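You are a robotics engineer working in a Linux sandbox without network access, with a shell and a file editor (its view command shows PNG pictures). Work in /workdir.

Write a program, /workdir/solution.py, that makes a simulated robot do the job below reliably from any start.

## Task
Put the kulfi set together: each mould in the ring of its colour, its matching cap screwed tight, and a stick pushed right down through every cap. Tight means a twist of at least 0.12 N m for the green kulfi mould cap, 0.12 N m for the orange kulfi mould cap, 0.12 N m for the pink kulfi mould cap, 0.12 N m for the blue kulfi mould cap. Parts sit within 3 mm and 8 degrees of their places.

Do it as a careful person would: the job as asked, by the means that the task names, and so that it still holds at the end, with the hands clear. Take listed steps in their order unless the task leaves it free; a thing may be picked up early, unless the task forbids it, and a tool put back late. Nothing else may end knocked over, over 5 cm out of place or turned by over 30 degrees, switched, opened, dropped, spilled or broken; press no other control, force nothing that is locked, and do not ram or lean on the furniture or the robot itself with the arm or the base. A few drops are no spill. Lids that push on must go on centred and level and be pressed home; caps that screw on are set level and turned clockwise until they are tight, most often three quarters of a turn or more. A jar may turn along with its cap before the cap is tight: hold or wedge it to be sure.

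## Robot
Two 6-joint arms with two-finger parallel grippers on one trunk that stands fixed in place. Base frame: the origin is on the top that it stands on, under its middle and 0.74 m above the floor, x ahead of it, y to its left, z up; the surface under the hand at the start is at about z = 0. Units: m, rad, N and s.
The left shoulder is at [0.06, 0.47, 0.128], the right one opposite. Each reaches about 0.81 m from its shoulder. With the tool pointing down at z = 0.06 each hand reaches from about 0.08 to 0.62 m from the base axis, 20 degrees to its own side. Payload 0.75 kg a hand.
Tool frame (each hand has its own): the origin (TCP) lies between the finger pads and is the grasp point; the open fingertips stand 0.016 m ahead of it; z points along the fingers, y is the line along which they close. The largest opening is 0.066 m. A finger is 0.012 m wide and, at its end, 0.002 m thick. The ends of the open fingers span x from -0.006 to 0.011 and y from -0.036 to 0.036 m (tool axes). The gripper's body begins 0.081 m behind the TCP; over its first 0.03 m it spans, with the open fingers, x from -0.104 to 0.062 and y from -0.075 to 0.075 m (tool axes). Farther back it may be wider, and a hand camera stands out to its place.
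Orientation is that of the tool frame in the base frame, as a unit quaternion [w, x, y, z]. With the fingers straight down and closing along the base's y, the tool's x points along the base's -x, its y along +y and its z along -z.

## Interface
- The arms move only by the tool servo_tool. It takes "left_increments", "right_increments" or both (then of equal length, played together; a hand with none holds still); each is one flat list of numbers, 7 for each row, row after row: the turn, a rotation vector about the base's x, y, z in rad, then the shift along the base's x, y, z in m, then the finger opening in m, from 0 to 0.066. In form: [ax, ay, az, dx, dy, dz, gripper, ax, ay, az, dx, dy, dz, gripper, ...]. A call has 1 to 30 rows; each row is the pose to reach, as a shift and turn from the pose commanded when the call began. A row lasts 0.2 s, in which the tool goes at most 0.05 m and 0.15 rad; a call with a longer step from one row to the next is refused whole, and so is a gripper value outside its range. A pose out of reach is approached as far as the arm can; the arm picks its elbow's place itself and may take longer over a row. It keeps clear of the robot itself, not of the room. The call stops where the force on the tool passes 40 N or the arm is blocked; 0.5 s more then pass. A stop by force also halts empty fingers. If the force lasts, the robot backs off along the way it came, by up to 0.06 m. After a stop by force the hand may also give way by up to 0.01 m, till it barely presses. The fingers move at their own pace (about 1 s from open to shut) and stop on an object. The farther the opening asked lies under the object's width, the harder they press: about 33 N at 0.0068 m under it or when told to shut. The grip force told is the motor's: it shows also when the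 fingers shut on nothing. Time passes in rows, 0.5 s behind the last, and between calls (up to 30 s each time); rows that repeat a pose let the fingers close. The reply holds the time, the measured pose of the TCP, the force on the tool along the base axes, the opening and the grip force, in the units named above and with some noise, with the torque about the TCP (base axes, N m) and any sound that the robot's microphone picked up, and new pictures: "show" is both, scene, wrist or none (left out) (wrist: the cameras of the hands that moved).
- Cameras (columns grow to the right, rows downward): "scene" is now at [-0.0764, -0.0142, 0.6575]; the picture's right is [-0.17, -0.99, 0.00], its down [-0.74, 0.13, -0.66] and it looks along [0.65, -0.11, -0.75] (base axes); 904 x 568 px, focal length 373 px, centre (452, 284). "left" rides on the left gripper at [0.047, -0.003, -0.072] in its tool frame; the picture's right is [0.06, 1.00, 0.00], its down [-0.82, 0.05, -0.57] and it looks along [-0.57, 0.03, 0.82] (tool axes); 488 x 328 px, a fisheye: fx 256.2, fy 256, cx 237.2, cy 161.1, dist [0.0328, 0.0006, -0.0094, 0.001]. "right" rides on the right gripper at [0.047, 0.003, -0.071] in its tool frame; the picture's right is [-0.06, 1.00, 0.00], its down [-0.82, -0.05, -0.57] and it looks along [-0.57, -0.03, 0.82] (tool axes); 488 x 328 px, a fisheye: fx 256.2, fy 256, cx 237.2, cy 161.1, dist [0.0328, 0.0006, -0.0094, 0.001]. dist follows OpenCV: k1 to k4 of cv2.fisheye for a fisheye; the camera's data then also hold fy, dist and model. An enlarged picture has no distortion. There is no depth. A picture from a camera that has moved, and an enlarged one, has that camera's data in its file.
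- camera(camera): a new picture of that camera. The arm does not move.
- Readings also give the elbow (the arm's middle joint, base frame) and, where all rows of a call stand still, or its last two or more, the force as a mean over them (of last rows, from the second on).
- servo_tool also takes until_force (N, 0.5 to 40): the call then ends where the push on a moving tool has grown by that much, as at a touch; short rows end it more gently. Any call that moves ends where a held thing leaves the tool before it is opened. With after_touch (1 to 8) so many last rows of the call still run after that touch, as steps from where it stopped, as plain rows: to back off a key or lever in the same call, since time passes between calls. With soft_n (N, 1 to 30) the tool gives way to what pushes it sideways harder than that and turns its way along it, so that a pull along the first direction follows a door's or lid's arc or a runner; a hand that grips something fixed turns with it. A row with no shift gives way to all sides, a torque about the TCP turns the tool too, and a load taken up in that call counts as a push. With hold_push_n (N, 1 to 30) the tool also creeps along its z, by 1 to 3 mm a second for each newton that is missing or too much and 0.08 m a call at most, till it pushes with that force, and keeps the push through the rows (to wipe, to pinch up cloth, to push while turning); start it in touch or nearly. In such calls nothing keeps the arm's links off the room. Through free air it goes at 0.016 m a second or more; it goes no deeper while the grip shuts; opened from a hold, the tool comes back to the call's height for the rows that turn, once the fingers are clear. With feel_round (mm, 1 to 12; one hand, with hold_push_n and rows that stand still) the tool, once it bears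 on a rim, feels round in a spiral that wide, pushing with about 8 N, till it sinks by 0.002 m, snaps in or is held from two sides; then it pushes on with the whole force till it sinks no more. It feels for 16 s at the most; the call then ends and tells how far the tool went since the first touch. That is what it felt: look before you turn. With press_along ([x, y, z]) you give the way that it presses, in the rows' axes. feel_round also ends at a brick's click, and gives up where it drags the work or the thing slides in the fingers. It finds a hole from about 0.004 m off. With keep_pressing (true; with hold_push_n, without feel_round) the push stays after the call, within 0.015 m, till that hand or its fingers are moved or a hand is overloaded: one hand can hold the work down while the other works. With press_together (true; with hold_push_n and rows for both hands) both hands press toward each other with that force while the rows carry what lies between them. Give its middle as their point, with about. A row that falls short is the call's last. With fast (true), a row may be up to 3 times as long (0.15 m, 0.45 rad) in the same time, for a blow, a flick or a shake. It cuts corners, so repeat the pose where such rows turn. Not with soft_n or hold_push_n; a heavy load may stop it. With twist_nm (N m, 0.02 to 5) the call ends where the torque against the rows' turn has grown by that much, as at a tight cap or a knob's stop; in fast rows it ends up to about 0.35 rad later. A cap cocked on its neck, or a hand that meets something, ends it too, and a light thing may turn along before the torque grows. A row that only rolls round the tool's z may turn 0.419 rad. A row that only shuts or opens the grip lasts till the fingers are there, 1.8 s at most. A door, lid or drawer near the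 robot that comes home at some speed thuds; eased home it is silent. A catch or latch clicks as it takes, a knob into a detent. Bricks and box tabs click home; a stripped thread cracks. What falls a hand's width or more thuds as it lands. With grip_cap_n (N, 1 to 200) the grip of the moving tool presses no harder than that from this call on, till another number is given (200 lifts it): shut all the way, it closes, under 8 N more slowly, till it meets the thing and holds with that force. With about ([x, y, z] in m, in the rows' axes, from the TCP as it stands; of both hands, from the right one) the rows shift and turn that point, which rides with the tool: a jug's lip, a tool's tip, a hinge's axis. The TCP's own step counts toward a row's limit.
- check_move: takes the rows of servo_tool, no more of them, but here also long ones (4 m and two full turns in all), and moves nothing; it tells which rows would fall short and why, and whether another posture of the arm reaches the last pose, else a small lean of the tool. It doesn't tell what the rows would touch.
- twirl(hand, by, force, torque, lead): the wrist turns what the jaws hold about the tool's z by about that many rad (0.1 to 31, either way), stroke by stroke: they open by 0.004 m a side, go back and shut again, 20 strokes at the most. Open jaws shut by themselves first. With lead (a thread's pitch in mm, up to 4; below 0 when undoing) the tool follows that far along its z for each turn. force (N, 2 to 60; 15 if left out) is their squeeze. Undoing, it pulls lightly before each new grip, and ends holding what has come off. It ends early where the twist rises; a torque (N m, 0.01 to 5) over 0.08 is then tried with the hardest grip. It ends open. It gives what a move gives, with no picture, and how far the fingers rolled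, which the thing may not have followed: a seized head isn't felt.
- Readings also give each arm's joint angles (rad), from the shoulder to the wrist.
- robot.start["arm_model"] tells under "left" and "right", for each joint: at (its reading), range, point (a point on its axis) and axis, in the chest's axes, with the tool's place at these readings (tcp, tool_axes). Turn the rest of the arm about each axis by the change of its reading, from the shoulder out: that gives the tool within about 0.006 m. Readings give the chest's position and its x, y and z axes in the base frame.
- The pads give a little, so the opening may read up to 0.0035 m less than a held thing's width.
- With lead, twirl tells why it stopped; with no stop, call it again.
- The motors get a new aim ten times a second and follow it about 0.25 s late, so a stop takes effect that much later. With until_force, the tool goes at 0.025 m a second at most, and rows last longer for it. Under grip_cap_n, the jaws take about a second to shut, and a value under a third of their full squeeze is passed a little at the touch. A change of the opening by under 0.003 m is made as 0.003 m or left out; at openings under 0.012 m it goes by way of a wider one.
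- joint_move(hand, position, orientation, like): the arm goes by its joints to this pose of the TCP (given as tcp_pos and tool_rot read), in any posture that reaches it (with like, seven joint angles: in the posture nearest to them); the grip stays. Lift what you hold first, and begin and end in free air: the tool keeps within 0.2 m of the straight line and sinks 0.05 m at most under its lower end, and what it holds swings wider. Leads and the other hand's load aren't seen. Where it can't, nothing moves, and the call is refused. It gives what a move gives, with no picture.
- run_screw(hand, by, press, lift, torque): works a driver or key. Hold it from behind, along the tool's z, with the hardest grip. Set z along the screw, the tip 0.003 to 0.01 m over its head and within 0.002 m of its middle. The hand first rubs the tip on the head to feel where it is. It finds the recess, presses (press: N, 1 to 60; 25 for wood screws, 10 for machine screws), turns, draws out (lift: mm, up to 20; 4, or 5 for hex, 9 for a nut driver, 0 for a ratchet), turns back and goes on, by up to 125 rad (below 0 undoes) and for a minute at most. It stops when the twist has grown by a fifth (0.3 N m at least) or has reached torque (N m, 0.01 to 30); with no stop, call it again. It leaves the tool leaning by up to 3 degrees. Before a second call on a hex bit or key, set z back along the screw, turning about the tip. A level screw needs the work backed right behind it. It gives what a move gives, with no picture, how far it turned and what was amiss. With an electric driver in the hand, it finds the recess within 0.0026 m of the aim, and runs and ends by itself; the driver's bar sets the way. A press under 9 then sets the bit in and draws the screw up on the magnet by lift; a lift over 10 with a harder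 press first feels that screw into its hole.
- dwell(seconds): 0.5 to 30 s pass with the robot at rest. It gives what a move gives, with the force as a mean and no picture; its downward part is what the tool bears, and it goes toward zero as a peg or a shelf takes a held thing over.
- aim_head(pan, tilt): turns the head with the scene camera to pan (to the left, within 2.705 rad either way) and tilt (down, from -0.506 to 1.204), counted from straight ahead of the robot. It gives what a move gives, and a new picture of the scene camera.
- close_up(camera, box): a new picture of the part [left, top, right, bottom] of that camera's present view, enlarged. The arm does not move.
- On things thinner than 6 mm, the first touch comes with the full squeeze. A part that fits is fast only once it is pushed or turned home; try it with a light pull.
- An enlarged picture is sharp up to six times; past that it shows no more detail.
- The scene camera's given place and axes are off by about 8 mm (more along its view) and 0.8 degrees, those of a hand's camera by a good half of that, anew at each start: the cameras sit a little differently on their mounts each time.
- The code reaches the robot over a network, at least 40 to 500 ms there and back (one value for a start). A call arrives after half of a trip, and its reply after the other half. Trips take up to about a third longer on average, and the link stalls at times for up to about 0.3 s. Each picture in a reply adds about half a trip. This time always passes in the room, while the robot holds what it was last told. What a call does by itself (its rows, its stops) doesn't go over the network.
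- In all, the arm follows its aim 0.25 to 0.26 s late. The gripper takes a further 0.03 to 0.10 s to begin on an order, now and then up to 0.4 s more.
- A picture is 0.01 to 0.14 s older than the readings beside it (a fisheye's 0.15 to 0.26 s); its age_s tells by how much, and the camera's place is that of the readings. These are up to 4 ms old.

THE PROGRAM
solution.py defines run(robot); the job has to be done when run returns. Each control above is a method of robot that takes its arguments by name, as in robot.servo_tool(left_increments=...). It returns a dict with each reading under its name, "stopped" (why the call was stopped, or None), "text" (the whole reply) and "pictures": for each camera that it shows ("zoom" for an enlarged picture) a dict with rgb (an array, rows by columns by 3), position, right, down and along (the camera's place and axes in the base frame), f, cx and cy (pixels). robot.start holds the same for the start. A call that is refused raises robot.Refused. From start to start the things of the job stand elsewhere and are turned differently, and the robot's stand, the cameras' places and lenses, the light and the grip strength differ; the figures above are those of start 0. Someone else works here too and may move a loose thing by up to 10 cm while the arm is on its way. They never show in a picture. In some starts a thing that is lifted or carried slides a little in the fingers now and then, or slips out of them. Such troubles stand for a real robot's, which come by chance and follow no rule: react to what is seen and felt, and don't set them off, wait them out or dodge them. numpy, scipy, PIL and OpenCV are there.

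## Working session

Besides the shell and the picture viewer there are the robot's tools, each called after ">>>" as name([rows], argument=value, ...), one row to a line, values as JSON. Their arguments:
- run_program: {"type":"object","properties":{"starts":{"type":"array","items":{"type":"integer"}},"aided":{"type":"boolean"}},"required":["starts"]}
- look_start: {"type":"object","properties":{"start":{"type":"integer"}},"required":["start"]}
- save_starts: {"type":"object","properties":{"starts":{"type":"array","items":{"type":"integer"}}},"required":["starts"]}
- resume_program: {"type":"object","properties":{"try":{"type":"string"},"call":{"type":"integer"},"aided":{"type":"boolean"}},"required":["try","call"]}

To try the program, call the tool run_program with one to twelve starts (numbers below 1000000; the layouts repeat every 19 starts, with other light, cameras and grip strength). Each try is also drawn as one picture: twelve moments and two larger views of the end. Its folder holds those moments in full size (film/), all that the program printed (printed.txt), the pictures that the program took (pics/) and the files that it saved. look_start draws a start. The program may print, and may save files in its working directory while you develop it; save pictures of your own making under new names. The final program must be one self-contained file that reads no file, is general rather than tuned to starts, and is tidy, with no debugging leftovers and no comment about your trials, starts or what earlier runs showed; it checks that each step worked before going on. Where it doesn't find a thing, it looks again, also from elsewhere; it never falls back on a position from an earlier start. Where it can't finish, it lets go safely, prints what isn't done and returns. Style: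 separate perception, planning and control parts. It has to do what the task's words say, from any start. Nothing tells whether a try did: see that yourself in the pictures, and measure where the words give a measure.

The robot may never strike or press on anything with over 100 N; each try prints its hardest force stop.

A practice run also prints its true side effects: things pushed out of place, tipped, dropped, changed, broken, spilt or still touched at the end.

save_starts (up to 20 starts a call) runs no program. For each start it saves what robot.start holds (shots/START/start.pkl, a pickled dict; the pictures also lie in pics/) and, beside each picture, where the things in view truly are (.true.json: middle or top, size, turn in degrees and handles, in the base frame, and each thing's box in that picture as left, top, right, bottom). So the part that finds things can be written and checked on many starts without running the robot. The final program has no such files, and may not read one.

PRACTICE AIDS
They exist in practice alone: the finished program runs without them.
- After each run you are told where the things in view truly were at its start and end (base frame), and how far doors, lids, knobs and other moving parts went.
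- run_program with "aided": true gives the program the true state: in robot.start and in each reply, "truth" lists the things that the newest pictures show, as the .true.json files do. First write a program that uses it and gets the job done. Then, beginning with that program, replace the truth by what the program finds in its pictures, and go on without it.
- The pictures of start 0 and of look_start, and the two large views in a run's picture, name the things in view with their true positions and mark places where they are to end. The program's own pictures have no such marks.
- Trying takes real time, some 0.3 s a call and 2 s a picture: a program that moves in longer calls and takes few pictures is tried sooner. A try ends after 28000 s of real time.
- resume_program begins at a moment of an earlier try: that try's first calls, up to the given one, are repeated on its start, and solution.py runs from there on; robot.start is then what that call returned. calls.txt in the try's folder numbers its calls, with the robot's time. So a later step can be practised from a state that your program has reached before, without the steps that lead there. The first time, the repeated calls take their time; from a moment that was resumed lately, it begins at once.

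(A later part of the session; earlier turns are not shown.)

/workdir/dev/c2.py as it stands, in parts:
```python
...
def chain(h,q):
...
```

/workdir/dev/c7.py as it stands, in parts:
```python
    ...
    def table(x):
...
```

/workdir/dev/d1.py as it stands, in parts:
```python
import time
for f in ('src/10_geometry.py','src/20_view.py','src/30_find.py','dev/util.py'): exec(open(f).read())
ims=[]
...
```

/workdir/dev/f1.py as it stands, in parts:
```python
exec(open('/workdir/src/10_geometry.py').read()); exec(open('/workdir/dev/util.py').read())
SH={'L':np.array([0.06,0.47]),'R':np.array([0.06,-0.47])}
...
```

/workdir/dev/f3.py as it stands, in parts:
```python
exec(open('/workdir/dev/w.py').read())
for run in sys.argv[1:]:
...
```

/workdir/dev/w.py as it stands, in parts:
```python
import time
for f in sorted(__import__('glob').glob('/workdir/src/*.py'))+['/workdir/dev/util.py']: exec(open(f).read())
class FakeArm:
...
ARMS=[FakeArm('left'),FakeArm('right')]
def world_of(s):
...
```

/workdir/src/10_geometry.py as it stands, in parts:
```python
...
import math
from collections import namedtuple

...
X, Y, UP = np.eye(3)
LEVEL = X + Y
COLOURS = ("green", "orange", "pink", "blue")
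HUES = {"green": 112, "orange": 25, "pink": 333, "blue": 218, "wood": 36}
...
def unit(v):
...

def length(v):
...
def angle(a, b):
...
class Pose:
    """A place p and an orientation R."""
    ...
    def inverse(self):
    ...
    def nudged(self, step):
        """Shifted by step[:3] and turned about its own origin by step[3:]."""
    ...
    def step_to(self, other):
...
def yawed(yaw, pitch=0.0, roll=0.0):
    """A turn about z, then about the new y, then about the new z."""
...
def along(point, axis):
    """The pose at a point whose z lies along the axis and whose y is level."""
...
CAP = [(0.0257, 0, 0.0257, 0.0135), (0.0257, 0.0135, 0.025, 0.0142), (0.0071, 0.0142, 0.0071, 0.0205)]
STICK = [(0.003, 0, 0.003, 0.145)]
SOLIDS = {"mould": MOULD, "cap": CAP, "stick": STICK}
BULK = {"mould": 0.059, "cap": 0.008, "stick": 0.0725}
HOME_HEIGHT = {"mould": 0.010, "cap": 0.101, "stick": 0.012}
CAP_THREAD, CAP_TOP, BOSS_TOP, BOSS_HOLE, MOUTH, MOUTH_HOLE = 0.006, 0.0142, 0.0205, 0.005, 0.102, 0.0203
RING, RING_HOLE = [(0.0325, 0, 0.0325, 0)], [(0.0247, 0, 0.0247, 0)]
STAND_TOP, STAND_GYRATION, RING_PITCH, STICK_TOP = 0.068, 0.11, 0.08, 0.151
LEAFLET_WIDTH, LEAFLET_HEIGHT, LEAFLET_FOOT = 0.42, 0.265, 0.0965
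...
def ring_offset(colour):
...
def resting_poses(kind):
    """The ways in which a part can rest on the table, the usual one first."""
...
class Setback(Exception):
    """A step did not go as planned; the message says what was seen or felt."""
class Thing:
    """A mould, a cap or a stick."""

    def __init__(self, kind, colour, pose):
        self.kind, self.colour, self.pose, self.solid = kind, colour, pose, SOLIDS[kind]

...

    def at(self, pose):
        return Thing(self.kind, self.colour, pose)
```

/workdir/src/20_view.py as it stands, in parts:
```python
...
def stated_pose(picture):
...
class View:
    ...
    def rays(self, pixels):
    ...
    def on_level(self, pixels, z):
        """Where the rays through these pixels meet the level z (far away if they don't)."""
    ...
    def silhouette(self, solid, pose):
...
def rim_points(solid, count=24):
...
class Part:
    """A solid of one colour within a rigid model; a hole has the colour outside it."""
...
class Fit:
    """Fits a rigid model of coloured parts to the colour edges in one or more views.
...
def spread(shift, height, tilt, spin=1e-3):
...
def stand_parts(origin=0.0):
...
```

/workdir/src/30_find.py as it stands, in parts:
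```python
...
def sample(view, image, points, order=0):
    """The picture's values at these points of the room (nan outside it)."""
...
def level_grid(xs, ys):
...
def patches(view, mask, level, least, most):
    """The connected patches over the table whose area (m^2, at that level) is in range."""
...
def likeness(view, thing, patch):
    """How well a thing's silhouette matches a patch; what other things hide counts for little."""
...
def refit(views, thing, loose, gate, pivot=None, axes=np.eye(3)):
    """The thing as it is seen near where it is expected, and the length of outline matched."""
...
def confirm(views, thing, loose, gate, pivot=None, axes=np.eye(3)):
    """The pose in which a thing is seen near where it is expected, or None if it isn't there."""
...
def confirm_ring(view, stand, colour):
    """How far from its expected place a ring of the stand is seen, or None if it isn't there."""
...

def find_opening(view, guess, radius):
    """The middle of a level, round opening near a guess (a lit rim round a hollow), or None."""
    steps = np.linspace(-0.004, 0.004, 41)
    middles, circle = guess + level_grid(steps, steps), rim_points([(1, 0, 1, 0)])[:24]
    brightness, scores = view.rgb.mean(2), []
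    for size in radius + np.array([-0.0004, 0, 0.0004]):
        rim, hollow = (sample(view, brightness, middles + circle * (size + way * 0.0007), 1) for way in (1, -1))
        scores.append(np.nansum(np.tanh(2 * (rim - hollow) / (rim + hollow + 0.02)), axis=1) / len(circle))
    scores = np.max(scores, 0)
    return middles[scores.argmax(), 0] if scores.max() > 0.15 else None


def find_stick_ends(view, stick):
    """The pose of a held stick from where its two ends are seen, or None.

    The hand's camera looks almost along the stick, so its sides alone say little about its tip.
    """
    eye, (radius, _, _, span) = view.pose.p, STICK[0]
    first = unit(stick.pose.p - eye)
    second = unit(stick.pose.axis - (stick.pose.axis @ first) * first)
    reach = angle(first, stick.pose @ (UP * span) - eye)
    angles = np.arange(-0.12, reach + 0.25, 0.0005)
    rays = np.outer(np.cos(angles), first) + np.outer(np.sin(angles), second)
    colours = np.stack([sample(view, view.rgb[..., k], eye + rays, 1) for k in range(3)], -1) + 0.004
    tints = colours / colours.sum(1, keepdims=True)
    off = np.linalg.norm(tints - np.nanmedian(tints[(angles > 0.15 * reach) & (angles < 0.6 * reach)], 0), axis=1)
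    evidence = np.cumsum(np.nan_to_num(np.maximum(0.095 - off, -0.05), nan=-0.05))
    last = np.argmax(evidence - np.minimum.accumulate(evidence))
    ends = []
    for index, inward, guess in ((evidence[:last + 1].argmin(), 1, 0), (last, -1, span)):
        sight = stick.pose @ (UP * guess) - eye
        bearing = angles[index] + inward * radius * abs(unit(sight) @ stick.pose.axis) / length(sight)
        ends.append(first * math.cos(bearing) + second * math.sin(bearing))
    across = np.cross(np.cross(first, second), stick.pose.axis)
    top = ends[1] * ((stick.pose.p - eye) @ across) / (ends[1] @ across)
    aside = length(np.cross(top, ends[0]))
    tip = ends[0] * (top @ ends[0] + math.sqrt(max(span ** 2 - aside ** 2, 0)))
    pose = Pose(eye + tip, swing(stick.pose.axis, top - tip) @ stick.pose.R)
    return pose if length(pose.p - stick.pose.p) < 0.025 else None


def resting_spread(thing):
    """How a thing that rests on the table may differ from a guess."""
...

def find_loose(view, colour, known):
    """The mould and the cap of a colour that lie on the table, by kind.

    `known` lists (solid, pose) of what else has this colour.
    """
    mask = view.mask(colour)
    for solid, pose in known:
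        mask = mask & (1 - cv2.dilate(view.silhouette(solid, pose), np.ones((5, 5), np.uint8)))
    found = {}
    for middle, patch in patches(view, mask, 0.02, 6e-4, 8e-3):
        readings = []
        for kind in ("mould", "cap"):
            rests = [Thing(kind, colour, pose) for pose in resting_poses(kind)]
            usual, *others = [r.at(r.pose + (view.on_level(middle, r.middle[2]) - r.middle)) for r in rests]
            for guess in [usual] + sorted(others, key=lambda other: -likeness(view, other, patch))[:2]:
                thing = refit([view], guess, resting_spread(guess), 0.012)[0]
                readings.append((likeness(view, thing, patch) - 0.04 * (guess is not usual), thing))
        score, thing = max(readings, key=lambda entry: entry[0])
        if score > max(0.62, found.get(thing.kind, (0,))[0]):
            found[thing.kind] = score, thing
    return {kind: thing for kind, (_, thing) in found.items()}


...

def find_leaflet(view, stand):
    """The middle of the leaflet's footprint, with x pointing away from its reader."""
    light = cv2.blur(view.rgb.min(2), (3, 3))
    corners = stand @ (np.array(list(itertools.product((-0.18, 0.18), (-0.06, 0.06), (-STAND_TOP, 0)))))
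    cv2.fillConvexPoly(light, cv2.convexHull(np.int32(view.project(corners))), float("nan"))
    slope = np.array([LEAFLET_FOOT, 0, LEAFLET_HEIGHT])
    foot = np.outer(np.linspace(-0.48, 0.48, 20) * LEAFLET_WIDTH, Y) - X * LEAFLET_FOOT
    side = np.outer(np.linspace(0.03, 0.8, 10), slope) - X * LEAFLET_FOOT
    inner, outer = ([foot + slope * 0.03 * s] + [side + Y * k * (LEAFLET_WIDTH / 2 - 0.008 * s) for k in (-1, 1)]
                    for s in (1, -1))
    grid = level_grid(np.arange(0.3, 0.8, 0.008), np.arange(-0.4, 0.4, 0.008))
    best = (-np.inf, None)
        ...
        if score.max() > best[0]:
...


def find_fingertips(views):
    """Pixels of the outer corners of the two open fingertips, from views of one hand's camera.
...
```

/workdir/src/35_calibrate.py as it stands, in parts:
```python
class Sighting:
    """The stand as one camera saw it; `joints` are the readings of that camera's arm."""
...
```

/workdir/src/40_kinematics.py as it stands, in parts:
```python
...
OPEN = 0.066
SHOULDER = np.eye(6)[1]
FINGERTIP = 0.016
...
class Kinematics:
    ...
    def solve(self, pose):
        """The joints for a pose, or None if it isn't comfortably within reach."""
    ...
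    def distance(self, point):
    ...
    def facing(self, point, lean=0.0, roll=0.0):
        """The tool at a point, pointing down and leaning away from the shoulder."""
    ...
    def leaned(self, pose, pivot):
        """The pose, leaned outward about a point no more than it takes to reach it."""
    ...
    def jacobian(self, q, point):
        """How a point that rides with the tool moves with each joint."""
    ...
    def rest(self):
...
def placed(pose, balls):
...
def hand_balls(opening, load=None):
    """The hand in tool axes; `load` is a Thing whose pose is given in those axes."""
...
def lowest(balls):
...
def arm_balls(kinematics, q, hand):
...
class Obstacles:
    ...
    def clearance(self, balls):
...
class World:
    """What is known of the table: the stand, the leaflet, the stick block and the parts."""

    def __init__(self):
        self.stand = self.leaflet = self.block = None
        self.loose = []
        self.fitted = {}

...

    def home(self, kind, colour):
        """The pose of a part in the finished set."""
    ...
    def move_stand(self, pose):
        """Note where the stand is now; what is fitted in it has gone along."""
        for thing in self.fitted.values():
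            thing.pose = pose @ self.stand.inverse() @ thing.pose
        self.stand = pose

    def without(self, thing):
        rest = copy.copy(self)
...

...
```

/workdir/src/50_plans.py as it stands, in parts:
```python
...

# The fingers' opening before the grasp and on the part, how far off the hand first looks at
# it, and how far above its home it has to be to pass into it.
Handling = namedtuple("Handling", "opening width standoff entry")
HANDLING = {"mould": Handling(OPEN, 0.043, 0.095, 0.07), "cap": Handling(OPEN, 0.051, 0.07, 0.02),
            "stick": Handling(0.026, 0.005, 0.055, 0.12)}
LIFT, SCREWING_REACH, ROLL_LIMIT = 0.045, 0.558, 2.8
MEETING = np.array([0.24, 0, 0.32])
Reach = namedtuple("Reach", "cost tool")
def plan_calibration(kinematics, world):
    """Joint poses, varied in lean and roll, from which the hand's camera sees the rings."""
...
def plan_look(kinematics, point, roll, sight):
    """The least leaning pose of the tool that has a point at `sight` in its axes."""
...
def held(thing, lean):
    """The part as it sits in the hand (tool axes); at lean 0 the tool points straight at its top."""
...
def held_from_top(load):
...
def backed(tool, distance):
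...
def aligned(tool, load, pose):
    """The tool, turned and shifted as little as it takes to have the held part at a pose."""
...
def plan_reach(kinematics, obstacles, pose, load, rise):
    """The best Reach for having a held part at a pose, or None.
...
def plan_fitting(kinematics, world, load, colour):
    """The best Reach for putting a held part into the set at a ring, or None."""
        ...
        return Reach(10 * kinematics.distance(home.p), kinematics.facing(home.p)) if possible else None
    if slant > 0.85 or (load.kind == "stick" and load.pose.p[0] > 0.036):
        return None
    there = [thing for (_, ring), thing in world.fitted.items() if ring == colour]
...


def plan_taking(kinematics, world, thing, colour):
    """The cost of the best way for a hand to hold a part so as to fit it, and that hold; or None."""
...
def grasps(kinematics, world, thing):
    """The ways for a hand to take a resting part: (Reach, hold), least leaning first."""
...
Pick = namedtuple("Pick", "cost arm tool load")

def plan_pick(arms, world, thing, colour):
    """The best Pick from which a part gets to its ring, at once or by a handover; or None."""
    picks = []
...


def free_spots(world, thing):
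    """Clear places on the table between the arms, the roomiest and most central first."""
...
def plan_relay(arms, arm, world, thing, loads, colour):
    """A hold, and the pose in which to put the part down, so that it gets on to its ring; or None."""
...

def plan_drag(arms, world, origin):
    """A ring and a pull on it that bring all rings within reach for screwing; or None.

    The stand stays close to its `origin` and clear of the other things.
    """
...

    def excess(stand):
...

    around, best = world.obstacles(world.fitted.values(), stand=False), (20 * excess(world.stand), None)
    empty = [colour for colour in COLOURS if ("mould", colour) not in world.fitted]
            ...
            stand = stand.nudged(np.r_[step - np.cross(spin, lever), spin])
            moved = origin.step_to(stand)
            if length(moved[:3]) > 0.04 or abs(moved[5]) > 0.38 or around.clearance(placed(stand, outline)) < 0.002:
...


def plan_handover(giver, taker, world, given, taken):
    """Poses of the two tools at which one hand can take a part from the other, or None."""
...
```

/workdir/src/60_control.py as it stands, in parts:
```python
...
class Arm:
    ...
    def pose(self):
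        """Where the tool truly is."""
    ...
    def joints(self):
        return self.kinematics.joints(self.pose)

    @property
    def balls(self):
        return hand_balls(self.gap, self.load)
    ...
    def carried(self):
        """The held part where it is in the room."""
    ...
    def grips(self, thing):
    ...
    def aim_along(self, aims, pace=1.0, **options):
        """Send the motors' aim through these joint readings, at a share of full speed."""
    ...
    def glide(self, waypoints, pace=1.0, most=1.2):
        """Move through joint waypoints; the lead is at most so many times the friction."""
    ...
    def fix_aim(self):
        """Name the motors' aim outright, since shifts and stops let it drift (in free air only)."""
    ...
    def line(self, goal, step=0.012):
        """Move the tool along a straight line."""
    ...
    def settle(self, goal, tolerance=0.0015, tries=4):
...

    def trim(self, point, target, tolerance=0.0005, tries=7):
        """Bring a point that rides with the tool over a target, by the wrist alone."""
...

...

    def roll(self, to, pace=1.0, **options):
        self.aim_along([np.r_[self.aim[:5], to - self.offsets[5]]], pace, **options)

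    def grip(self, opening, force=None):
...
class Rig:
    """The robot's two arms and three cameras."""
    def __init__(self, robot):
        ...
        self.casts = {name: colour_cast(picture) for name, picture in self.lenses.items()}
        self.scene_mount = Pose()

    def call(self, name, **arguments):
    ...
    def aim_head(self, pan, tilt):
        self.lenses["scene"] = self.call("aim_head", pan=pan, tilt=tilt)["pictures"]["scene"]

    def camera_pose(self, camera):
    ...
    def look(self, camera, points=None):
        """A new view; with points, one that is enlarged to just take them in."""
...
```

```bash
cd /workdir; cp -r src src_bak_ctx4; python - <<'E'
def sub(p,a,b,n=1):
    s=open(p).read(); assert a in s,(p,a); open(p,'w').write(s.replace(a,b,n))
def cut(p,a,b,new):
    s=open(p).read(); i=s.index(a); k=s.index(b,i) if b else len(s); open(p,'w').write(s[:i]+new+s[k:])

g='src/10_geometry.py'
sub(g,'''STICK = [(0.003, 0, 0.003, 0.145)]''','''STICK_LENGTH = 0.145
STICK, STICK_HANDLE = [(0.003, 0, 0.003, STICK_LENGTH)], [(0.003, 0.112, 0.003, STICK_LENGTH)]''')
sub(g,'''"stick": 0.012}''','''"stick": 0.013}''')
sub(g,'''    def at(self, pose):
        return Thing(self.kind, self.colour, pose)''','''    def at(self, pose):
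        return Thing(self.kind, self.colour, pose)

    def serves(self, kind, colour):
        """Whether this is such a part for the ring of that colour; any stick will do."""
        return self.kind == kind and self.colour in (colour, "wood")''')

f='src/30_find.py'
cut(f,'def find_loose(','def find_leaflet(','''def unexplained(view, colour, known):
    """The mask of a colour, less the silhouettes of the known things."""
    mask = view.mask(colour)
    for thing in known:
        if thing.colour == colour:
            mask = mask & (1 - cv2.dilate(view.silhouette(thing.solid, thing.pose), np.ones((5, 5), np.uint8)))
    return mask


def find_loose(view, colour, known):
    """The mould and the cap of a colour, if they rest on the table."""
    found = {}
    for middle, patch in patches(view, unexplained(view, colour, known), 0.02, 6e-4, 8e-3):
        readings = []
        for kind in ("mould", "cap"):
            rests = [Thing(kind, colour, pose) for pose in resting_poses(kind)]
            usual, *others = [r.at(r.pose + (view.on_level(middle, r.middle[2]) - r.middle)) for r in rests]
            for guess in [usual] + sorted(others, key=lambda other: -likeness(view, other, patch))[:2]:
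                thing = refit([view], guess, resting_spread(guess), 0.012)[0]
                readings.append((likeness(view, thing, patch) - 0.04 * (guess is not usual), thing))
        score, thing = max(readings, key=lambda entry: entry[0])
        if score > max(0.62, found.get(thing.kind, (0,))[0]):
            found[thing.kind] = score, thing
    return [thing for _, thing in found.values()]


def long_axis(points):
    """The pose of the smallest rectangle round points on the table, x along it, and its sides."""
    corners = cv2.boxPoints(cv2.minAreaRect(np.float32(points[:, :2])))
    short, long = sorted(np.diff(corners[:3], axis=0), key=length)
    return Pose([*corners.mean(0), 0], yawed(math.atan2(long[1], long[0]))), length(long), length(short)


def find_block(view):
    """The middle of the footprint of the brown block that holds the sticks, or None."""
    hue, saturation, _ = np.moveaxis(view.hsv, -1, 0)
    brown = ((np.abs(hue - 22) < 9) & (saturation > 0.33) & (saturation < 0.66)).astype(np.uint8)
    brown = cv2.morphologyEx(brown, cv2.MORPH_OPEN, np.ones((3, 3), np.uint8))
    brown = cv2.morphologyEx(brown, cv2.MORPH_CLOSE, np.ones((7, 7), np.uint8))
    for middle, patch in sorted(patches(view, brown, 0.02, 0.003, 0.02), key=lambda entry: -entry[1].sum()):
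        filled = cv2.fillConvexPoly(0 * brown, cv2.convexHull(cv2.findNonZero(patch.astype(np.uint8))), 1)
        steps = np.arange(-0.11, 0.11, 0.002)
        feet = view.on_level(middle, 0.02) * LEVEL + level_grid(steps, steps)
        feet = feet[np.all(sample(view, filled, feet + np.outer([0.002, 0.034], UP)) == 1, axis=1), 0]
        if len(feet) > 500:
            return long_axis(feet)[0]
    return None


def find_standing_sticks(view, block):
    """The sticks that stand in the block."""
    wood = cv2.dilate(view.mask("wood"), np.ones((3, 3), np.uint8))
    feet = block @ level_grid(np.arange(-0.08, 0.08, 0.002), np.arange(-0.024, 0.025, 0.002))

    def share(heights):
        return np.nan_to_num(sample(view, wood, feet + np.outer(heights, UP))).mean(1)

    score = share(np.linspace(0.04, 0.147, 24)) + 0.5 * share(np.linspace(0.135, 0.149, 6))
    score -= 0.7 * share(np.linspace(0.155, 0.17, 6)) + 0.2 * share(np.linspace(0.015, 0.03, 6))
    sticks = []
    while score.max() > 0.95 and len(sticks) < len(COLOURS):
        foot = feet[score.argmax(), 0]
        guess = Pose(foot + UP * (STICK_TOP - STICK_LENGTH))
        fit = Fit([view], [Part("wood", STICK)], guess, spread(0.005, 0.0005, 0.02), 0.004)
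        sticks.append(Thing("stick", "wood", fit.pose))
        sight = unit((foot - view.pose.p) * LEVEL)
        score[np.abs(np.cross(sight, feet[:, 0] - foot)[:, 2]) < 0.012] = 0
    return sticks


def find_lying_sticks(view, known):
    """The sticks that lie on the table."""
    sticks = []
    for _, patch in patches(view, unexplained(view, "wood", known), 0.003, 2.5e-4, 2e-3):
        place, long, short = long_axis(view.on_level(np.argwhere(patch)[:, ::-1], 0.003))
        if 0.6 * STICK_LENGTH < long < 1.15 * STICK_LENGTH and short < 0.014:
            sticks.append(Thing("stick", "wood", place @ resting_poses("stick")[0]))
    return sticks


def behind_leaflet(leaflet, eye, point):
    """Whether the leaflet is in the line of sight, so that what seems to be there is a drawing."""
    x, y, z = np.abs(leaflet.inverse() @ np.linspace(point, eye, 200)).T
    return np.any((y < LEAFLET_WIDTH / 2) & (x / LEAFLET_FOOT + z / LEAFLET_HEIGHT < 1))


def find_misfit(view, thing):
    """How far from its pose a part of the set is seen: shift and tilt, or None if it isn't there."""
    shown = thing.at(thing.pose)
    if thing.kind == "stick":
        shown.solid = STICK_HANDLE
    seen = confirm([view], shown, spread(0.0015, 0.005, 0.04), 0.008, {"stick": 0.11}.get(thing.kind))
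    return seen and (thing.at(seen).middle - thing.middle, angle(seen.axis, UP))


''')
sub(f,'''    eye, (radius, _, _, span) = view.pose.p, STICK[0]
''','''    eye, radius, span = view.pose.p, STICK[0][0], STICK_LENGTH
''')
sub(g,'''    def __init__(self, kind, colour, pose):
        self.kind, self.colour, self.pose, self.solid = kind, colour, pose, SOLIDS[kind]''','''    def __init__(self, kind, colour, pose, solid=None):
        self.kind, self.colour, self.pose, self.solid = kind, colour, pose, solid or SOLIDS[kind]''')
sub(g,'''        return Thing(self.kind, self.colour, pose)''','''        return Thing(self.kind, self.colour, pose, self.solid)''')
sub(f,'''    shown = thing.at(thing.pose)
    if thing.kind == "stick":
        shown.solid = STICK_HANDLE
''','''    shown = Thing(thing.kind, thing.colour, thing.pose, STICK_HANDLE if thing.kind == "stick" else None)
''')

k='src/40_kinematics.py'
sub(k,'''    def without(self, thing):''','''    def strike(self, kind, colour):
        """Note that a part is not in the set after all, and so neither is what goes on top of it."""
        for later in KINDS[KINDS.index(kind):]:
            self.fitted.pop((later, colour), None)
            self.done.discard((later, colour))

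    def without(self, thing):''')
sub(k,'''        self.loose = []
        self.fitted = {}''','''        self.loose, self.fitted, self.done = [], {}, set()''')
sub(k,'''    """What is known of the table: the stand, the leaflet, the stick block and the parts."""''','''    """What is known of the table: the stand, the leaflet, the stick block and the parts.

    `fitted` holds the parts that were put into the set, by kind and ring; `done` names those
    of them that were checked to be home.
    """''')
sub(g,'''COLOURS = ("green", "orange", "pink", "blue")''','''KINDS, COLOURS = ("mould", "cap", "stick"), ("green", "orange", "pink", "blue")''')

p='src/50_plans.py'
sub(p,'''    if slant > 0.85 or (load.kind == "stick" and load.pose.p[0] > 0.036):
        return None''','''    if slant > 0.85 or (load.kind == "stick" and not STICK_TIP_IN_SIGHT[0] < load.pose.p[0] < STICK_TIP_IN_SIGHT[1]):
        return None''')
sub(p,'''MEETING = np.array''','''STICK_TIP_IN_SIGHT = (-0.036, 0.044)
MEETING = np.array''')
sub(p,'''def plan_pick(arms, world, thing, colour):
    """The best Pick from which a part gets to its ring, at once or by a handover; or None."""''','''def plan_pick(arms, world, thing, colour):
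    """The best Pick from which a part gets to its ring, at once or by a handover; or None."""''')
sub(p,'''def plan_drag(''','''def plan_relay_pick(arms, world, thing, colour):
    """A Pick from which a part gets to its ring by being put down on the way, or None."""
    for arm in sorted(arms, key=lambda arm: arm.kinematics.distance(thing.middle)):
        ways = sorted(grasps(arm.kinematics, world, thing), key=lambda way: way[0].cost)
        plan = ways and plan_relay(arms, arm, world, thing, [load for _, load in ways], colour)
        if plan:
            return next(Pick(reach.cost, arm, reach.tool, load) for reach, load in ways if load is plan[0])
    return None


def plan_letting_go(kinematics, world, hand):
    """A pose of the tool that has the hand and its load just above a clear place, or None."""
    obstacles = world.obstacles()
    for spot, lean in itertools.product(free_spots(world, None), (0.5, 0)):
        tool = kinematics.facing(spot, lean)
        tool = tool + UP * (0.015 - lowest(placed(tool, hand)))
        joints = [kinematics.solve(pose) for pose in (tool, tool + UP * LIFT, backed(tool, 0.1))]
        if all(q is not None and obstacles.clearance(arm_balls(kinematics, q, hand)) > 0.01 for q in joints):
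            return tool
    return None


def plan_search(kinematics, world):
    """Joint poses from which the hand's camera sees what the head may not: behind the stand first."""
    obstacles = world.obstacles(table=True)
    behind = world.stand.p * LEVEL + X * 0.08 + Y * 0.1 * kinematics.side
    for x, y in (behind[:2] * [1, kinematics.side], (0.55, 0.3), (0.45, 0.5), (0.25, 0.25), (0.1, 0.15)):
        for lean in np.arange(0, 1, 0.1):
            q = kinematics.solve(kinematics.facing(np.array([x, y * kinematics.side, 0]), lean) @ Pose([0.1, 0, -0.27]))
            if q is not None and obstacles.clearance(arm_balls(kinematics, q, hand_balls(OPEN))) > 0.04:
                yield q
                break


def plan_drag(''')

c='src/60_control.py'
sub(c,'''        return self.kinematics.joints(self.pose)

    @property
    def balls''','''        return self.encoders + self.offsets

    @property
    def balls''')
cut(c,'    def trim(','    def roll(','''    def nudge(self, lead, pace=1.0):
        """Aim so far ahead of where the joints are; those without a lead are held by their friction."""
        self.aim_along([self.encoders + self.SAG + lead], pace)

    def trim(self, point, target, tolerance=0.0008, tries=10):
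        """Bring a point that rides with the tool over a target, by the wrist alone."""
        boost = np.zeros(2)
        for _ in range(tries):
            error, before = (target - self.pose @ point)[:2], self.joints
            if length(error) < tolerance:
                break
            step = np.clip(np.linalg.solve(self.kinematics.jacobian(before, point)[:2, 3:5], error), -0.03, 0.03)
            way = np.sign(step) * (np.abs(step) > 0.0015)
            self.nudge(np.r_[0, 0, 0, step + way * (0.002 + boost), 0])
            boost = (boost + 0.0015) * (way * (self.joints - before)[3:5] < 0.001) * np.abs(way)
        return length((target - self.pose @ point)[:2])

    def sink(self, distance):
        """Lower (or raise) the tool by the shoulder alone, which keeps it from straying sideways."""
        way = 1 if distance > 0 else -1
        self.nudge(SHOULDER * (distance / self.kinematics.distance(self.pose.p) + way * self.friction[way][1]))

    def press(self, force):
        """Press straight down on what the tool touches, till the force reads about so much."""
        lever, push = self.kinematics.jacobian(self.joints, np.zeros(3))[2], 0.6 * force
        for _ in range(3):
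            self.nudge(SHOULDER * self.friction[1] * (force > 0) - push * lever / self.STIFFNESS, 0.3)
            if force < 20 or abs(self.force[2] - force) < 2:
                break
            push += np.clip(0.8 * (force - self.force[2]), -6, 6)

    def retreat(self, shift):
        """Move away by a shift, leaning where that is out of reach otherwise."""
        goal = self.pose + shift
        self.line(goal if self.kinematics.solve(goal) is not None else self.kinematics.leaned(goal, goal.p))

''')
E
cat > src/70_job.py <<'E'


# ======================================================================================
# The job: getting about and finding things
# ======================================================================================


class Surveyor:
    """Keeps the picture of the table up to date and moves the arms through it."""

    HEAD_PANS, HEAD_TILT = (-0.08, 0.5, -0.65), 0.97

    def __init__(self, robot):
        self.rig, self.world = Rig(robot), World()
        self.arms = list(self.rig.arms.values())

    def travel(self, arm, joints):
        other = self.rig.other(arm)
        arm.travel(joints, self.world.obstacles(table=True, balls=arm_balls(other.kinematics, other.joints, other.balls)))

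    def move(self, arm, tool):
        self.travel(arm, arm.kinematics.joints(tool))

    def park(self, arm):
        if np.abs(arm.joints - arm.kinematics.rest()).max() > 0.15:
            self.travel(arm, arm.kinematics.rest())

    def head_views(self):
        """Views of the table from the head, each another way, for as long as more are asked for."""
        for pan in self.HEAD_PANS:
            self.rig.aim_head(pan, self.HEAD_TILT)
            yield self.rig.look("scene")

    def hand_views(self):
        for arm in self.arms:
            for q in plan_search(arm.kinematics, self.world):
                self.travel(arm, q)
                yield self.rig.look(arm.name)
            self.park(arm)

    def stand_view(self):
        self.rig.aim_head(self.HEAD_PANS[0], self.HEAD_TILT)
        corners = np.array(list(itertools.product((-0.17, 0.17), (-0.05, 0.05), (-0.03, 0.1))))
        return self.rig.look("scene", self.world.stand @ corners)

    def prepare(self):
        for arm in self.arms:
            arm.glide([np.r_[arm.joints[0], arm.kinematics.rest()[1:]]])
            self.park(arm)
        self.search_stand()
        self.search_parts(self.head_views())
        self.calibrate()

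    def search_stand(self):
        stand = next(filter(None, map(find_stand, self.head_views())), None)
        if not stand:
            raise Setback("the stand is nowhere to be seen")
        self.world.move_stand(stand)

    def calibrate(self):
        """Let all three cameras see the stand, and so learn where the hands truly are."""
        rig, world, hands = self.rig, self.world, {}

        def sight(camera, view, joints=None):
            rough = Fit([view], stand_parts(), world.stand, spread(0.015, 0.008, 0.03, 0.1), 0.03)
            fit = Fit([view], stand_parts(), rough.pose, spread(0.02, 0.02, 0.1, 0.1), 0.005)
            return [Sighting(camera, view, fit, joints)] if fit.support > 0.4 else []

        sightings = sight("scene", self.stand_view())
        for arm in self.arms:
            views = []
            for q in plan_calibration(arm.kinematics, world):
                self.travel(arm, q)
                views.append(rig.look(arm.name))
                sightings += sight(arm.name, views[-1], arm.kinematics.joints(arm.reading))
            self.park(arm)
            hands[arm.name] = arm.kinematics, arm.mount, views[0].rays(find_fingertips(views)) @ views[0].pose.R
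        world.stand, rig.scene_mount, found = calibrate(sightings, world.stand, stated_pose(rig.lenses["scene"]), hands)
        for arm in self.arms:
            arm.offsets, arm.mount = found[arm.name]

    def track_stand(self):
        """Note where the stand is now; returns the view of it."""
        for _ in range(2):
            view = self.stand_view()
            fit = Fit([view], stand_parts(), self.world.stand, spread(0.01, 1e-4, 1e-4, 0.05), 0.008)
            if fit.support > 0.35:
                self.world.move_stand(fit.pose)
                return view
            self.search_stand()
        raise Setback("the stand is not clearly seen")

    def is_home(self, view, kind, colour):
        thing = self.world.fitted[kind, colour]
        misfit = find_misfit(view, thing.at(self.world.home(kind, colour)))
        return bool(misfit) and length(misfit[0]) < 0.005 and misfit[1] < 0.12

    def survey(self):
        """With the arms out of the way, check the set and find all that is not in it."""
        world = self.world
        for arm in self.arms:
            self.park(arm)
        view = self.track_stand()
        for kind, colour in list(world.done):
            covered = kind == "mould" and ("cap", colour) in world.fitted
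            if not covered and not self.is_home(view, kind, colour):
                world.done.remove((kind, colour))
        self.search_parts(itertools.chain(self.head_views(), self.hand_views()))
        for arm in self.arms:
            self.park(arm)

    def search_parts(self, views):
        """Look through views until all parts are accounted for."""
        world, loads = self.world, [arm for arm in self.arms if arm.load]
        world.loose, block = [], None
        for index, view in enumerate(views):
            if index == 0 or not world.leaflet:
                world.leaflet = find_leaflet(view, world.stand) or world.leaflet
            known = [*world.fitted.values(), *(arm.carried for arm in loads)]
            known += [Thing("ring", colour, Pose(world.ring(colour)), RING) for colour in COLOURS]
            block = block or find_block(view)
            world.block = block or world.block
            found = find_standing_sticks(view, block) if block else []
            found += find_lying_sticks(view, known + found + world.loose)
            found += [thing for colour in COLOURS for thing in find_loose(view, colour, known)]
            for thing in found:
                if not (world.leaflet and behind_leaflet(world.leaflet, view.pose.p, thing.middle)):
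                    world.add(thing)
            if len(world.loose) + len(world.fitted) + len(loads) >= len(KINDS) * len(COLOURS):
                break


# ======================================================================================
# The job: handling the parts
# ======================================================================================


class Handler(Surveyor):
    """Picks parts up, passes them on and puts them down."""

    def check_load(self, arm, view=None):
        """Measure how the held part sits in the hand; it may have slid."""
        view, load = view or self.rig.look(arm.name), arm.load
        if not arm.grips(load):
            raise Setback(f"the {load} has slipped out of the hand")
        pivot = (load.pose.inverse() @ (UP * 0.005))[2]
        for scale in (1, 3):
            loose = np.array([0.003 * scale, 0.001, 0.004 * scale, 0.015, 0.08 * scale, 0.015])
            seen = confirm([view], arm.carried, loose, 0.008 * scale, pivot, arm.pose.R)
            if seen:
                load.pose = arm.pose.inverse() @ seen
                return
        raise Setback(f"the {load} is not in the hand as it was")

    def grasp(self, arm, thing, tool, loose):
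        """Close in on a part along the tool's axis, correcting by sight, and grip it."""
        handling = HANDLING[thing.kind]
        arm.grip(handling.opening)
        self.move(arm, backed(tool, handling.standoff))
        for still_to_go in (0.45 * handling.standoff, 0):
            seen = confirm([self.rig.look(arm.name)], thing, loose, 0.012)
            if not seen:
                raise Setback(f"the {thing} is not where it was")
            tool, thing.pose = seen @ thing.pose.inverse() @ tool, seen
            arm.line(backed(tool, still_to_go))
        arm.settle(tool, 0.002)
        load = thing.at(arm.pose.inverse() @ thing.pose)
        arm.grip(0, handling.force)
        if not arm.grips(thing):
            raise Setback(f"the fingers missed the {thing}")
        load.pose.p[1] -= load.middle[1]
        arm.load = load

    def release(self, arm):
        """Let go and back off."""
        handling, arm.load = HANDLING[arm.load.kind], None
        arm.grip(handling.opening)
        arm.retreat(-arm.pose.axis * handling.standoff)

    def pick_up(self, kind, colour):
        world = self.world
        things = [thing for thing in world.loose if thing.serves(kind, colour)]
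        if not things:
            raise Setback(f"no {kind} for the {colour} ring is to be seen")
        for planner in (plan_pick, plan_relay_pick):
            picks = [(pick, thing) for thing in things for pick in [planner(self.arms, world, thing, colour)] if pick]
            if picks:
                break
        else:
            raise Setback(f"there is no way to get the {things[0]} to its ring")
        (_, arm, tool, _), thing = min(picks, key=lambda entry: entry[0].cost)
        self.park(self.rig.other(arm))
        self.grasp(arm, thing, tool, resting_spread(thing))
        world.loose.remove(thing)
        arm.line(arm.pose + UP * LIFT)
        self.check_load(arm)

    def put_down(self, arm, rest):
        reach = plan_reach(arm.kinematics, self.world.obstacles(), rest, arm.load, LIFT)
        self.move(arm, reach.tool + UP * LIFT)
        self.check_load(arm)
        tool = aligned(reach.tool, arm.load, rest)
        arm.line(tool)
        arm.settle(tool, 0.002)
        self.world.loose.append(arm.load.at(rest))
        self.release(arm)

    def let_go(self, arm):
        """Open the hand low over a clear place, however the part sits in it."""
        tool = plan_letting_go(arm.kinematics, self.world, arm.balls)
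        if not tool:
            raise Setback(f"there is no room to put the {arm.load} down")
        self.park(self.rig.other(arm))
        self.move(arm, tool + UP * LIFT)
        arm.line(tool)
        self.release(arm)

    def hand_over(self, giver, taken):
        taker = self.rig.other(giver)
        tools = plan_handover(giver.kinematics, taker.kinematics, self.world, giver.load, taken)
        if not tools:
            return False
        self.move(giver, tools[0])
        self.check_load(giver)
        thing = giver.carried
        self.grasp(taker, thing, aligned(tools[1], taken, thing.pose), spread(0.004, 0.004, 0.02, 0.02))
        self.release(giver)
        self.check_load(taker)
        self.park(giver)
        return True

    def pass_on(self, arm, colour):
        """Hand over, or else put down, a part that can't be fitted as it is held."""
        load = arm.load
        if load.kind == "stick" and held_from_top(load):
            load.pose = load.pose @ Pose(UP * STICK_LENGTH, yawed(0, math.pi))
        taking = not held_from_top(load) and plan_taking(self.rig.other(arm).kinematics, self.world, load, colour)
        if taking and self.hand_over(arm, taking[1]):
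            return
        relay = plan_relay(self.arms, arm, self.world, load, [load], colour)
        if relay:
            self.put_down(arm, relay[1])
        else:
            self.let_go(arm)
            self.survey()

    def fetch(self, kind, colour):
        """Get a part into a hand that can fit it at the ring of this colour: that arm and its Reach."""
        for _ in range(8):
            arm = next((arm for arm in self.arms if arm.load), None)
            if not arm:
                self.pick_up(kind, colour)
            elif not arm.load.serves(kind, colour):
                self.let_go(arm)
                self.survey()
            else:
                reach = plan_fitting(arm.kinematics, self.world, arm.load, colour)
                if reach:
                    self.park(self.rig.other(arm))
                    return arm, reach
                self.pass_on(arm, colour)
        raise Setback(f"the {kind} does not get to the {colour} ring")

    def withdraw(self):
        """After a setback, bring both hands clear, keeping hold only of what is seen to be held."""
        self.rig.call("dwell", seconds=1.0)
        for arm in sorted(self.arms, key=lambda arm: bool(arm.load)):
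            if arm.load and not arm.grips(arm.load):
                arm.load = None
            if not arm.load and arm.opening == 0:
                arm.grip(min(arm.gap + 0.02, OPEN))
            if np.abs(arm.joints - arm.kinematics.rest()).max() > 0.15:
                arm.retreat(UP * 0.07 if arm.load else -arm.pose.axis * 0.05)
                arm.fix_aim()
                self.park(arm)
        for arm in self.arms:
            if arm.load:
                try:
                    self.check_load(arm)
                except Setback:
                    self.let_go(arm)


# ======================================================================================
# The job: putting the set together
# ======================================================================================


class Job(Handler):
    TRIES = 6
    LIGHT_PRESS, FIRM_PRESS, TWISTS = 14, 32, (0.16, 0.16, 0.15, 0.14, 0.13)

    def sight_ring(self, view, colour):
        """How far from its known place a ring is, as a hand's camera sees it."""
        shift = confirm_ring(view, self.world.stand, colour)
        if shift is None:
            raise Setback("the stand is not where it was")
        return shift

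    def nearest_arm(self, point):
        arm = min(self.arms, key=lambda arm: arm.kinematics.distance(point))
        self.park(self.rig.other(arm))
        return arm

    def drag_stand(self, colour, pull):
        """Slide the stand a little, with the shut fingers in one of its empty rings."""
        ring = self.world.ring(colour)
        arm = self.nearest_arm(ring)

        def tips_at(point):
            return arm.kinematics.leaned(arm.kinematics.facing(point + UP * FINGERTIP), point)

        self.move(arm, plan_look(arm.kinematics, ring, 0, (0, 0, 0.1)))
        ring = ring + self.sight_ring(self.rig.look(arm.name), colour)
        arm.grip(0, 10)
        arm.line(tips_at(ring + UP * 0.015))
        arm.settle(tips_at(ring + UP * 0.012), 0.003)
        ring = ring - UP * 0.012
        for point in (ring, ring + pull + unit(pull) * RING_SLACK, ring + pull, ring + pull + UP * 0.05):
            arm.line(tips_at(point), 0.006)
        arm.grip(OPEN)
        self.park(arm)

    def bring_within_reach(self):
        """Slide the stand if a ring is too far from both arms for screwing a cap on there."""
        for _ in range(4):
            drag = plan_drag(self.arms, self.world)
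            if not drag or any(arm.load for arm in self.arms):
                break
            self.drag_stand(*drag)
            self.survey()

    def seat_mould(self, colour):
        world, entry = self.world, HANDLING["mould"].entry
        arm, reach = self.fetch("mould", colour)
        self.move(arm, reach.tool + UP * entry)
        view = self.rig.look(arm.name)
        self.check_load(arm, view)
        tool = aligned(reach.tool, arm.load, world.home("mould", colour) + self.sight_ring(view, colour))
        arm.line(tool + UP * (entry - 0.005))
        arm.line(tool + UP * 0.015)
        arm.settle(tool + UP * 0.012)
        arm.line(tool + UP * 0.001)
        if length(arm.pose.p - tool.p) > 0.007:
            raise Setback(f"the {arm.load} does not go down into its ring")
        world.fitted["mould", colour] = arm.load.at(world.home("mould", colour))
        self.release(arm)

    def start_cap(self, colour):
        """Set a cap level on its mould's neck and give it the first turns."""
        arm, _ = self.fetch("cap", colour)
        kinematics, mouth = arm.kinematics, self.world.home("mould", colour) @ (UP * MOUTH)
        self.move(arm, plan_look(kinematics, mouth, -ROLL_LIMIT, (0.025, 0, 0.12)))
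        view = self.rig.look(arm.name)
        self.check_load(arm, view)
        if not plan_fitting(kinematics, self.world, arm.load, colour):
            raise Setback(f"the {arm.load} has tipped in the fingers")
        mouth = find_opening(view, mouth + self.sight_ring(view, colour), MOUTH_HOLE)
        if mouth is None:
            raise Setback(f"the mouth of the {colour} mould is not in its place")

        def above(height):
            tool = kinematics.facing(mouth + UP * height, 0, -ROLL_LIMIT)
            return kinematics.leaned(tool + -(tool.R @ arm.load.pose.p), tool.p)

        arm.line(above(0.011))
        arm.settle(above(0.007))
        if arm.trim(arm.load.pose.p, mouth) > 0.002 or not arm.grips(arm.load):
            raise Setback(f"the {arm.load} does not come over its mould")
        arm.sink(arm.carried.pose.p[2] - mouth[2] + 0.008)
        cap = self.world.fitted["cap", colour] = arm.load.at(Pose(mouth - UP * 0.008))
        try:
            arm.roll(ROLL_LIMIT)
            arm.press(0)
        finally:
            arm.load = None
            arm.grip(OPEN)
        self.twist_cap(arm, cap, self.LIGHT_PRESS)
        cap.pose = cap.pose + -UP * 0.0025
        self.twist_cap(arm, cap, self.FIRM_PRESS)

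    def twist_cap(self, arm, cap, force, twist=None):
        """Press the fingertips on a cap's top and turn it clockwise; tells whether it took the twist.

        The press holds the mould against the stand, so that it does not just turn along.
        """
        kinematics, top = arm.kinematics, cap.pose @ (UP * CAP_TOP)

        def hover():
            return kinematics.leaned(kinematics.facing(top + UP * (FINGERTIP + 0.009), 0, arm.joints[5]), top)

        arm.line(hover())
        arm.fix_aim()
        if arm.settle(hover(), 0.003) > 0.006:
            raise Setback(f"the hand does not come clear of the {cap}")
        arm.opening = 0.036
        arm.roll(-ROLL_LIMIT)
        arm.trim(UP * FINGERTIP, top, 0.001)
        arm.sink((arm.pose @ (UP * FINGERTIP) - top)[2] + 0.003)
        arm.press(force)
        if abs((arm.pose @ (UP * FINGERTIP) - top)[2]) > 0.008:
            raise Setback(f"the top of the {cap} is not felt where it should be")
        try:
            arm.roll(ROLL_LIMIT, **({"twist_nm": twist} if twist else {}))
        except Stopped as stop:
            if "torque" not in str(stop):
                raise
            return True
        arm.press(0)
        return False

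    def tighten_cap(self, colour):
        cap = self.world.fitted["cap", colour]
        arm = min(self.arms, key=lambda arm: length(arm.pose.p - cap.middle))
        if length(arm.pose.p - cap.middle) > 0.05:
            arm = self.nearest_arm(cap.middle)
            self.move(arm, plan_look(arm.kinematics, cap.middle, 0, (0, 0, 0.08)))
            cap.pose = Pose(self.sight_hole(self.rig.look(arm.name), cap) - UP * BOSS_TOP)
        tight = any(self.twist_cap(arm, cap, self.FIRM_PRESS, twist) for twist in self.TWISTS)
        arm.retreat(UP * 0.06)
        arm.fix_aim()
        if not tight:
            raise Setback(f"the {cap} does not get tight")

    def sight_hole(self, view, cap):
        hole = find_opening(view, cap.pose @ (UP * BOSS_TOP), BOSS_HOLE, 0.008)
        if hole is None:
            raise Setback(f"the {cap} is not where it was")
        return hole

    def aim_stick(self, arm, cap):
        """Measure the held stick and the hole of a cap in one picture; returns the hole's middle."""
        view = self.rig.look(arm.name, np.r_[cap.pose @ rim_points(CAP), arm.carried.pose @ rim_points(STICK)])
        self.check_load(arm, view)
        stick = find_stick_ends(view, arm.carried)
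        if not stick:
            raise Setback("the stick is not in the hand as it was")
        arm.load.pose = arm.pose.inverse() @ stick
        if not plan_fitting(arm.kinematics, self.world, arm.load, cap.colour):
            raise Setback("the stick has tipped in the fingers")
        return self.sight_hole(view, cap)

    def thread_stick(self, arm, cap, tool):
        """Bring the tip of the held stick into the hole of a cap; returns the hole's middle."""
        aside = tool.R[:, 1] * 0.012 + UP * 0.016
        self.move(arm, aligned(tool, arm.load, Pose(cap.pose @ (UP * BOSS_TOP) + aside)))
        hole = self.aim_stick(arm, cap)
        for _ in range(4):
            arm.line(aligned(tool, arm.load, Pose(hole + aside)))
            hole = self.aim_stick(arm, cap)
            over = aligned(tool, arm.load, Pose(hole))
            arm.line(over + UP * 0.014)
            arm.settle(over + UP * 0.01, 0.002)
            arm.trim(arm.load.pose.p, hole, 0.001)
            arm.sink(arm.carried.pose.p[2] - hole[2] + 0.013)
            if arm.carried.pose.p[2] < hole[2] - 0.006:
                return hole
            arm.sink(-0.018)
        raise Setback(f"the stick does not go into the {cap}")

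    def insert_stick(self, colour):
        world = self.world
        arm, reach = self.fetch("stick", colour)
        cap = world.fitted["cap", colour]
        hole = self.thread_stick(arm, cap, reach.tool)
        world.fitted["stick", colour] = arm.load.at(world.home("stick", colour))
        depth = HOME_HEIGHT["cap"] + BOSS_TOP - HOME_HEIGHT["stick"]
        try:
            for share in (0.3, 0.65, 0.96):
                arm.line(aligned(reach.tool, arm.load, Pose(hole - UP * depth * share)), 0.008)
            arm.sink(arm.carried.pose.p[2] - hole[2] + depth + 0.008)
            arm.press(0)
        finally:
            self.release(arm)

    def do(self, kind, colour):
        """One step of the job, with its check."""
        world = self.world
        self.bring_within_reach()
        if (kind, colour) not in world.fitted:
            {"mould": self.seat_mould, "cap": self.start_cap, "stick": self.insert_stick}[kind](colour)
        if kind == "cap":
            self.tighten_cap(colour)
        for arm in self.arms:
            self.park(arm)
        if not self.is_home(self.track_stand(), kind, colour):
            raise Setback(f"the {world.fitted[kind, colour]} is not seen to be home")
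        world.done.add((kind, colour))

    def undone(self):
        return [step for step in itertools.product(KINDS, COLOURS) if step not in self.world.done]

    def next_step(self, tries):
        for kind, colour in self.undone():
            ready = all((earlier, colour) in self.world.fitted for earlier in KINDS[:KINDS.index(kind)])
            if ready and tries[kind, colour] < self.TRIES:
                return kind, colour
        return None

    def work(self):
        """Do the steps in their order; after a setback, and at the end, look at everything afresh."""
        tries, surveyed = Counter(), False
        for _ in range(len(KINDS) * len(COLOURS) * self.TRIES):
            try:
                if not surveyed:
                    self.withdraw()
                    self.survey()
                step, surveyed = self.next_step(tries), False
                if not step:
                    return
                tries[step] += 1
                self.do(*step)
                surveyed = bool(self.next_step(tries))
            except Setback as setback:
                print(f"Setback: {setback}")

    def finish(self):
        """Put down whatever is still held and take the hands away."""
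        self.withdraw()
        for arm in self.arms:
            if arm.load:
                self.let_go(arm)
            self.park(arm)
E
cat > src/90_run.py <<'E'


def run(robot):
    job = Job(robot)
    for stages in ((job.prepare, job.work), (job.finish,)):
        try:
            for stage in stages:
                stage()
        except Setback as setback:
            print(f"Stopped: {setback}")
    for kind, colour in job.undone():
        print(f"Not done: the {kind} at the {colour} ring")
    if not job.undone():
        print("The kulfi set is put together")
E
python - <<'E'
def sub(p,a,b,n=1):
    s=open(p).read(); assert a in s,(p,a); open(p,'w').write(s.replace(a,b,n))
import os; os.chdir('/workdir')
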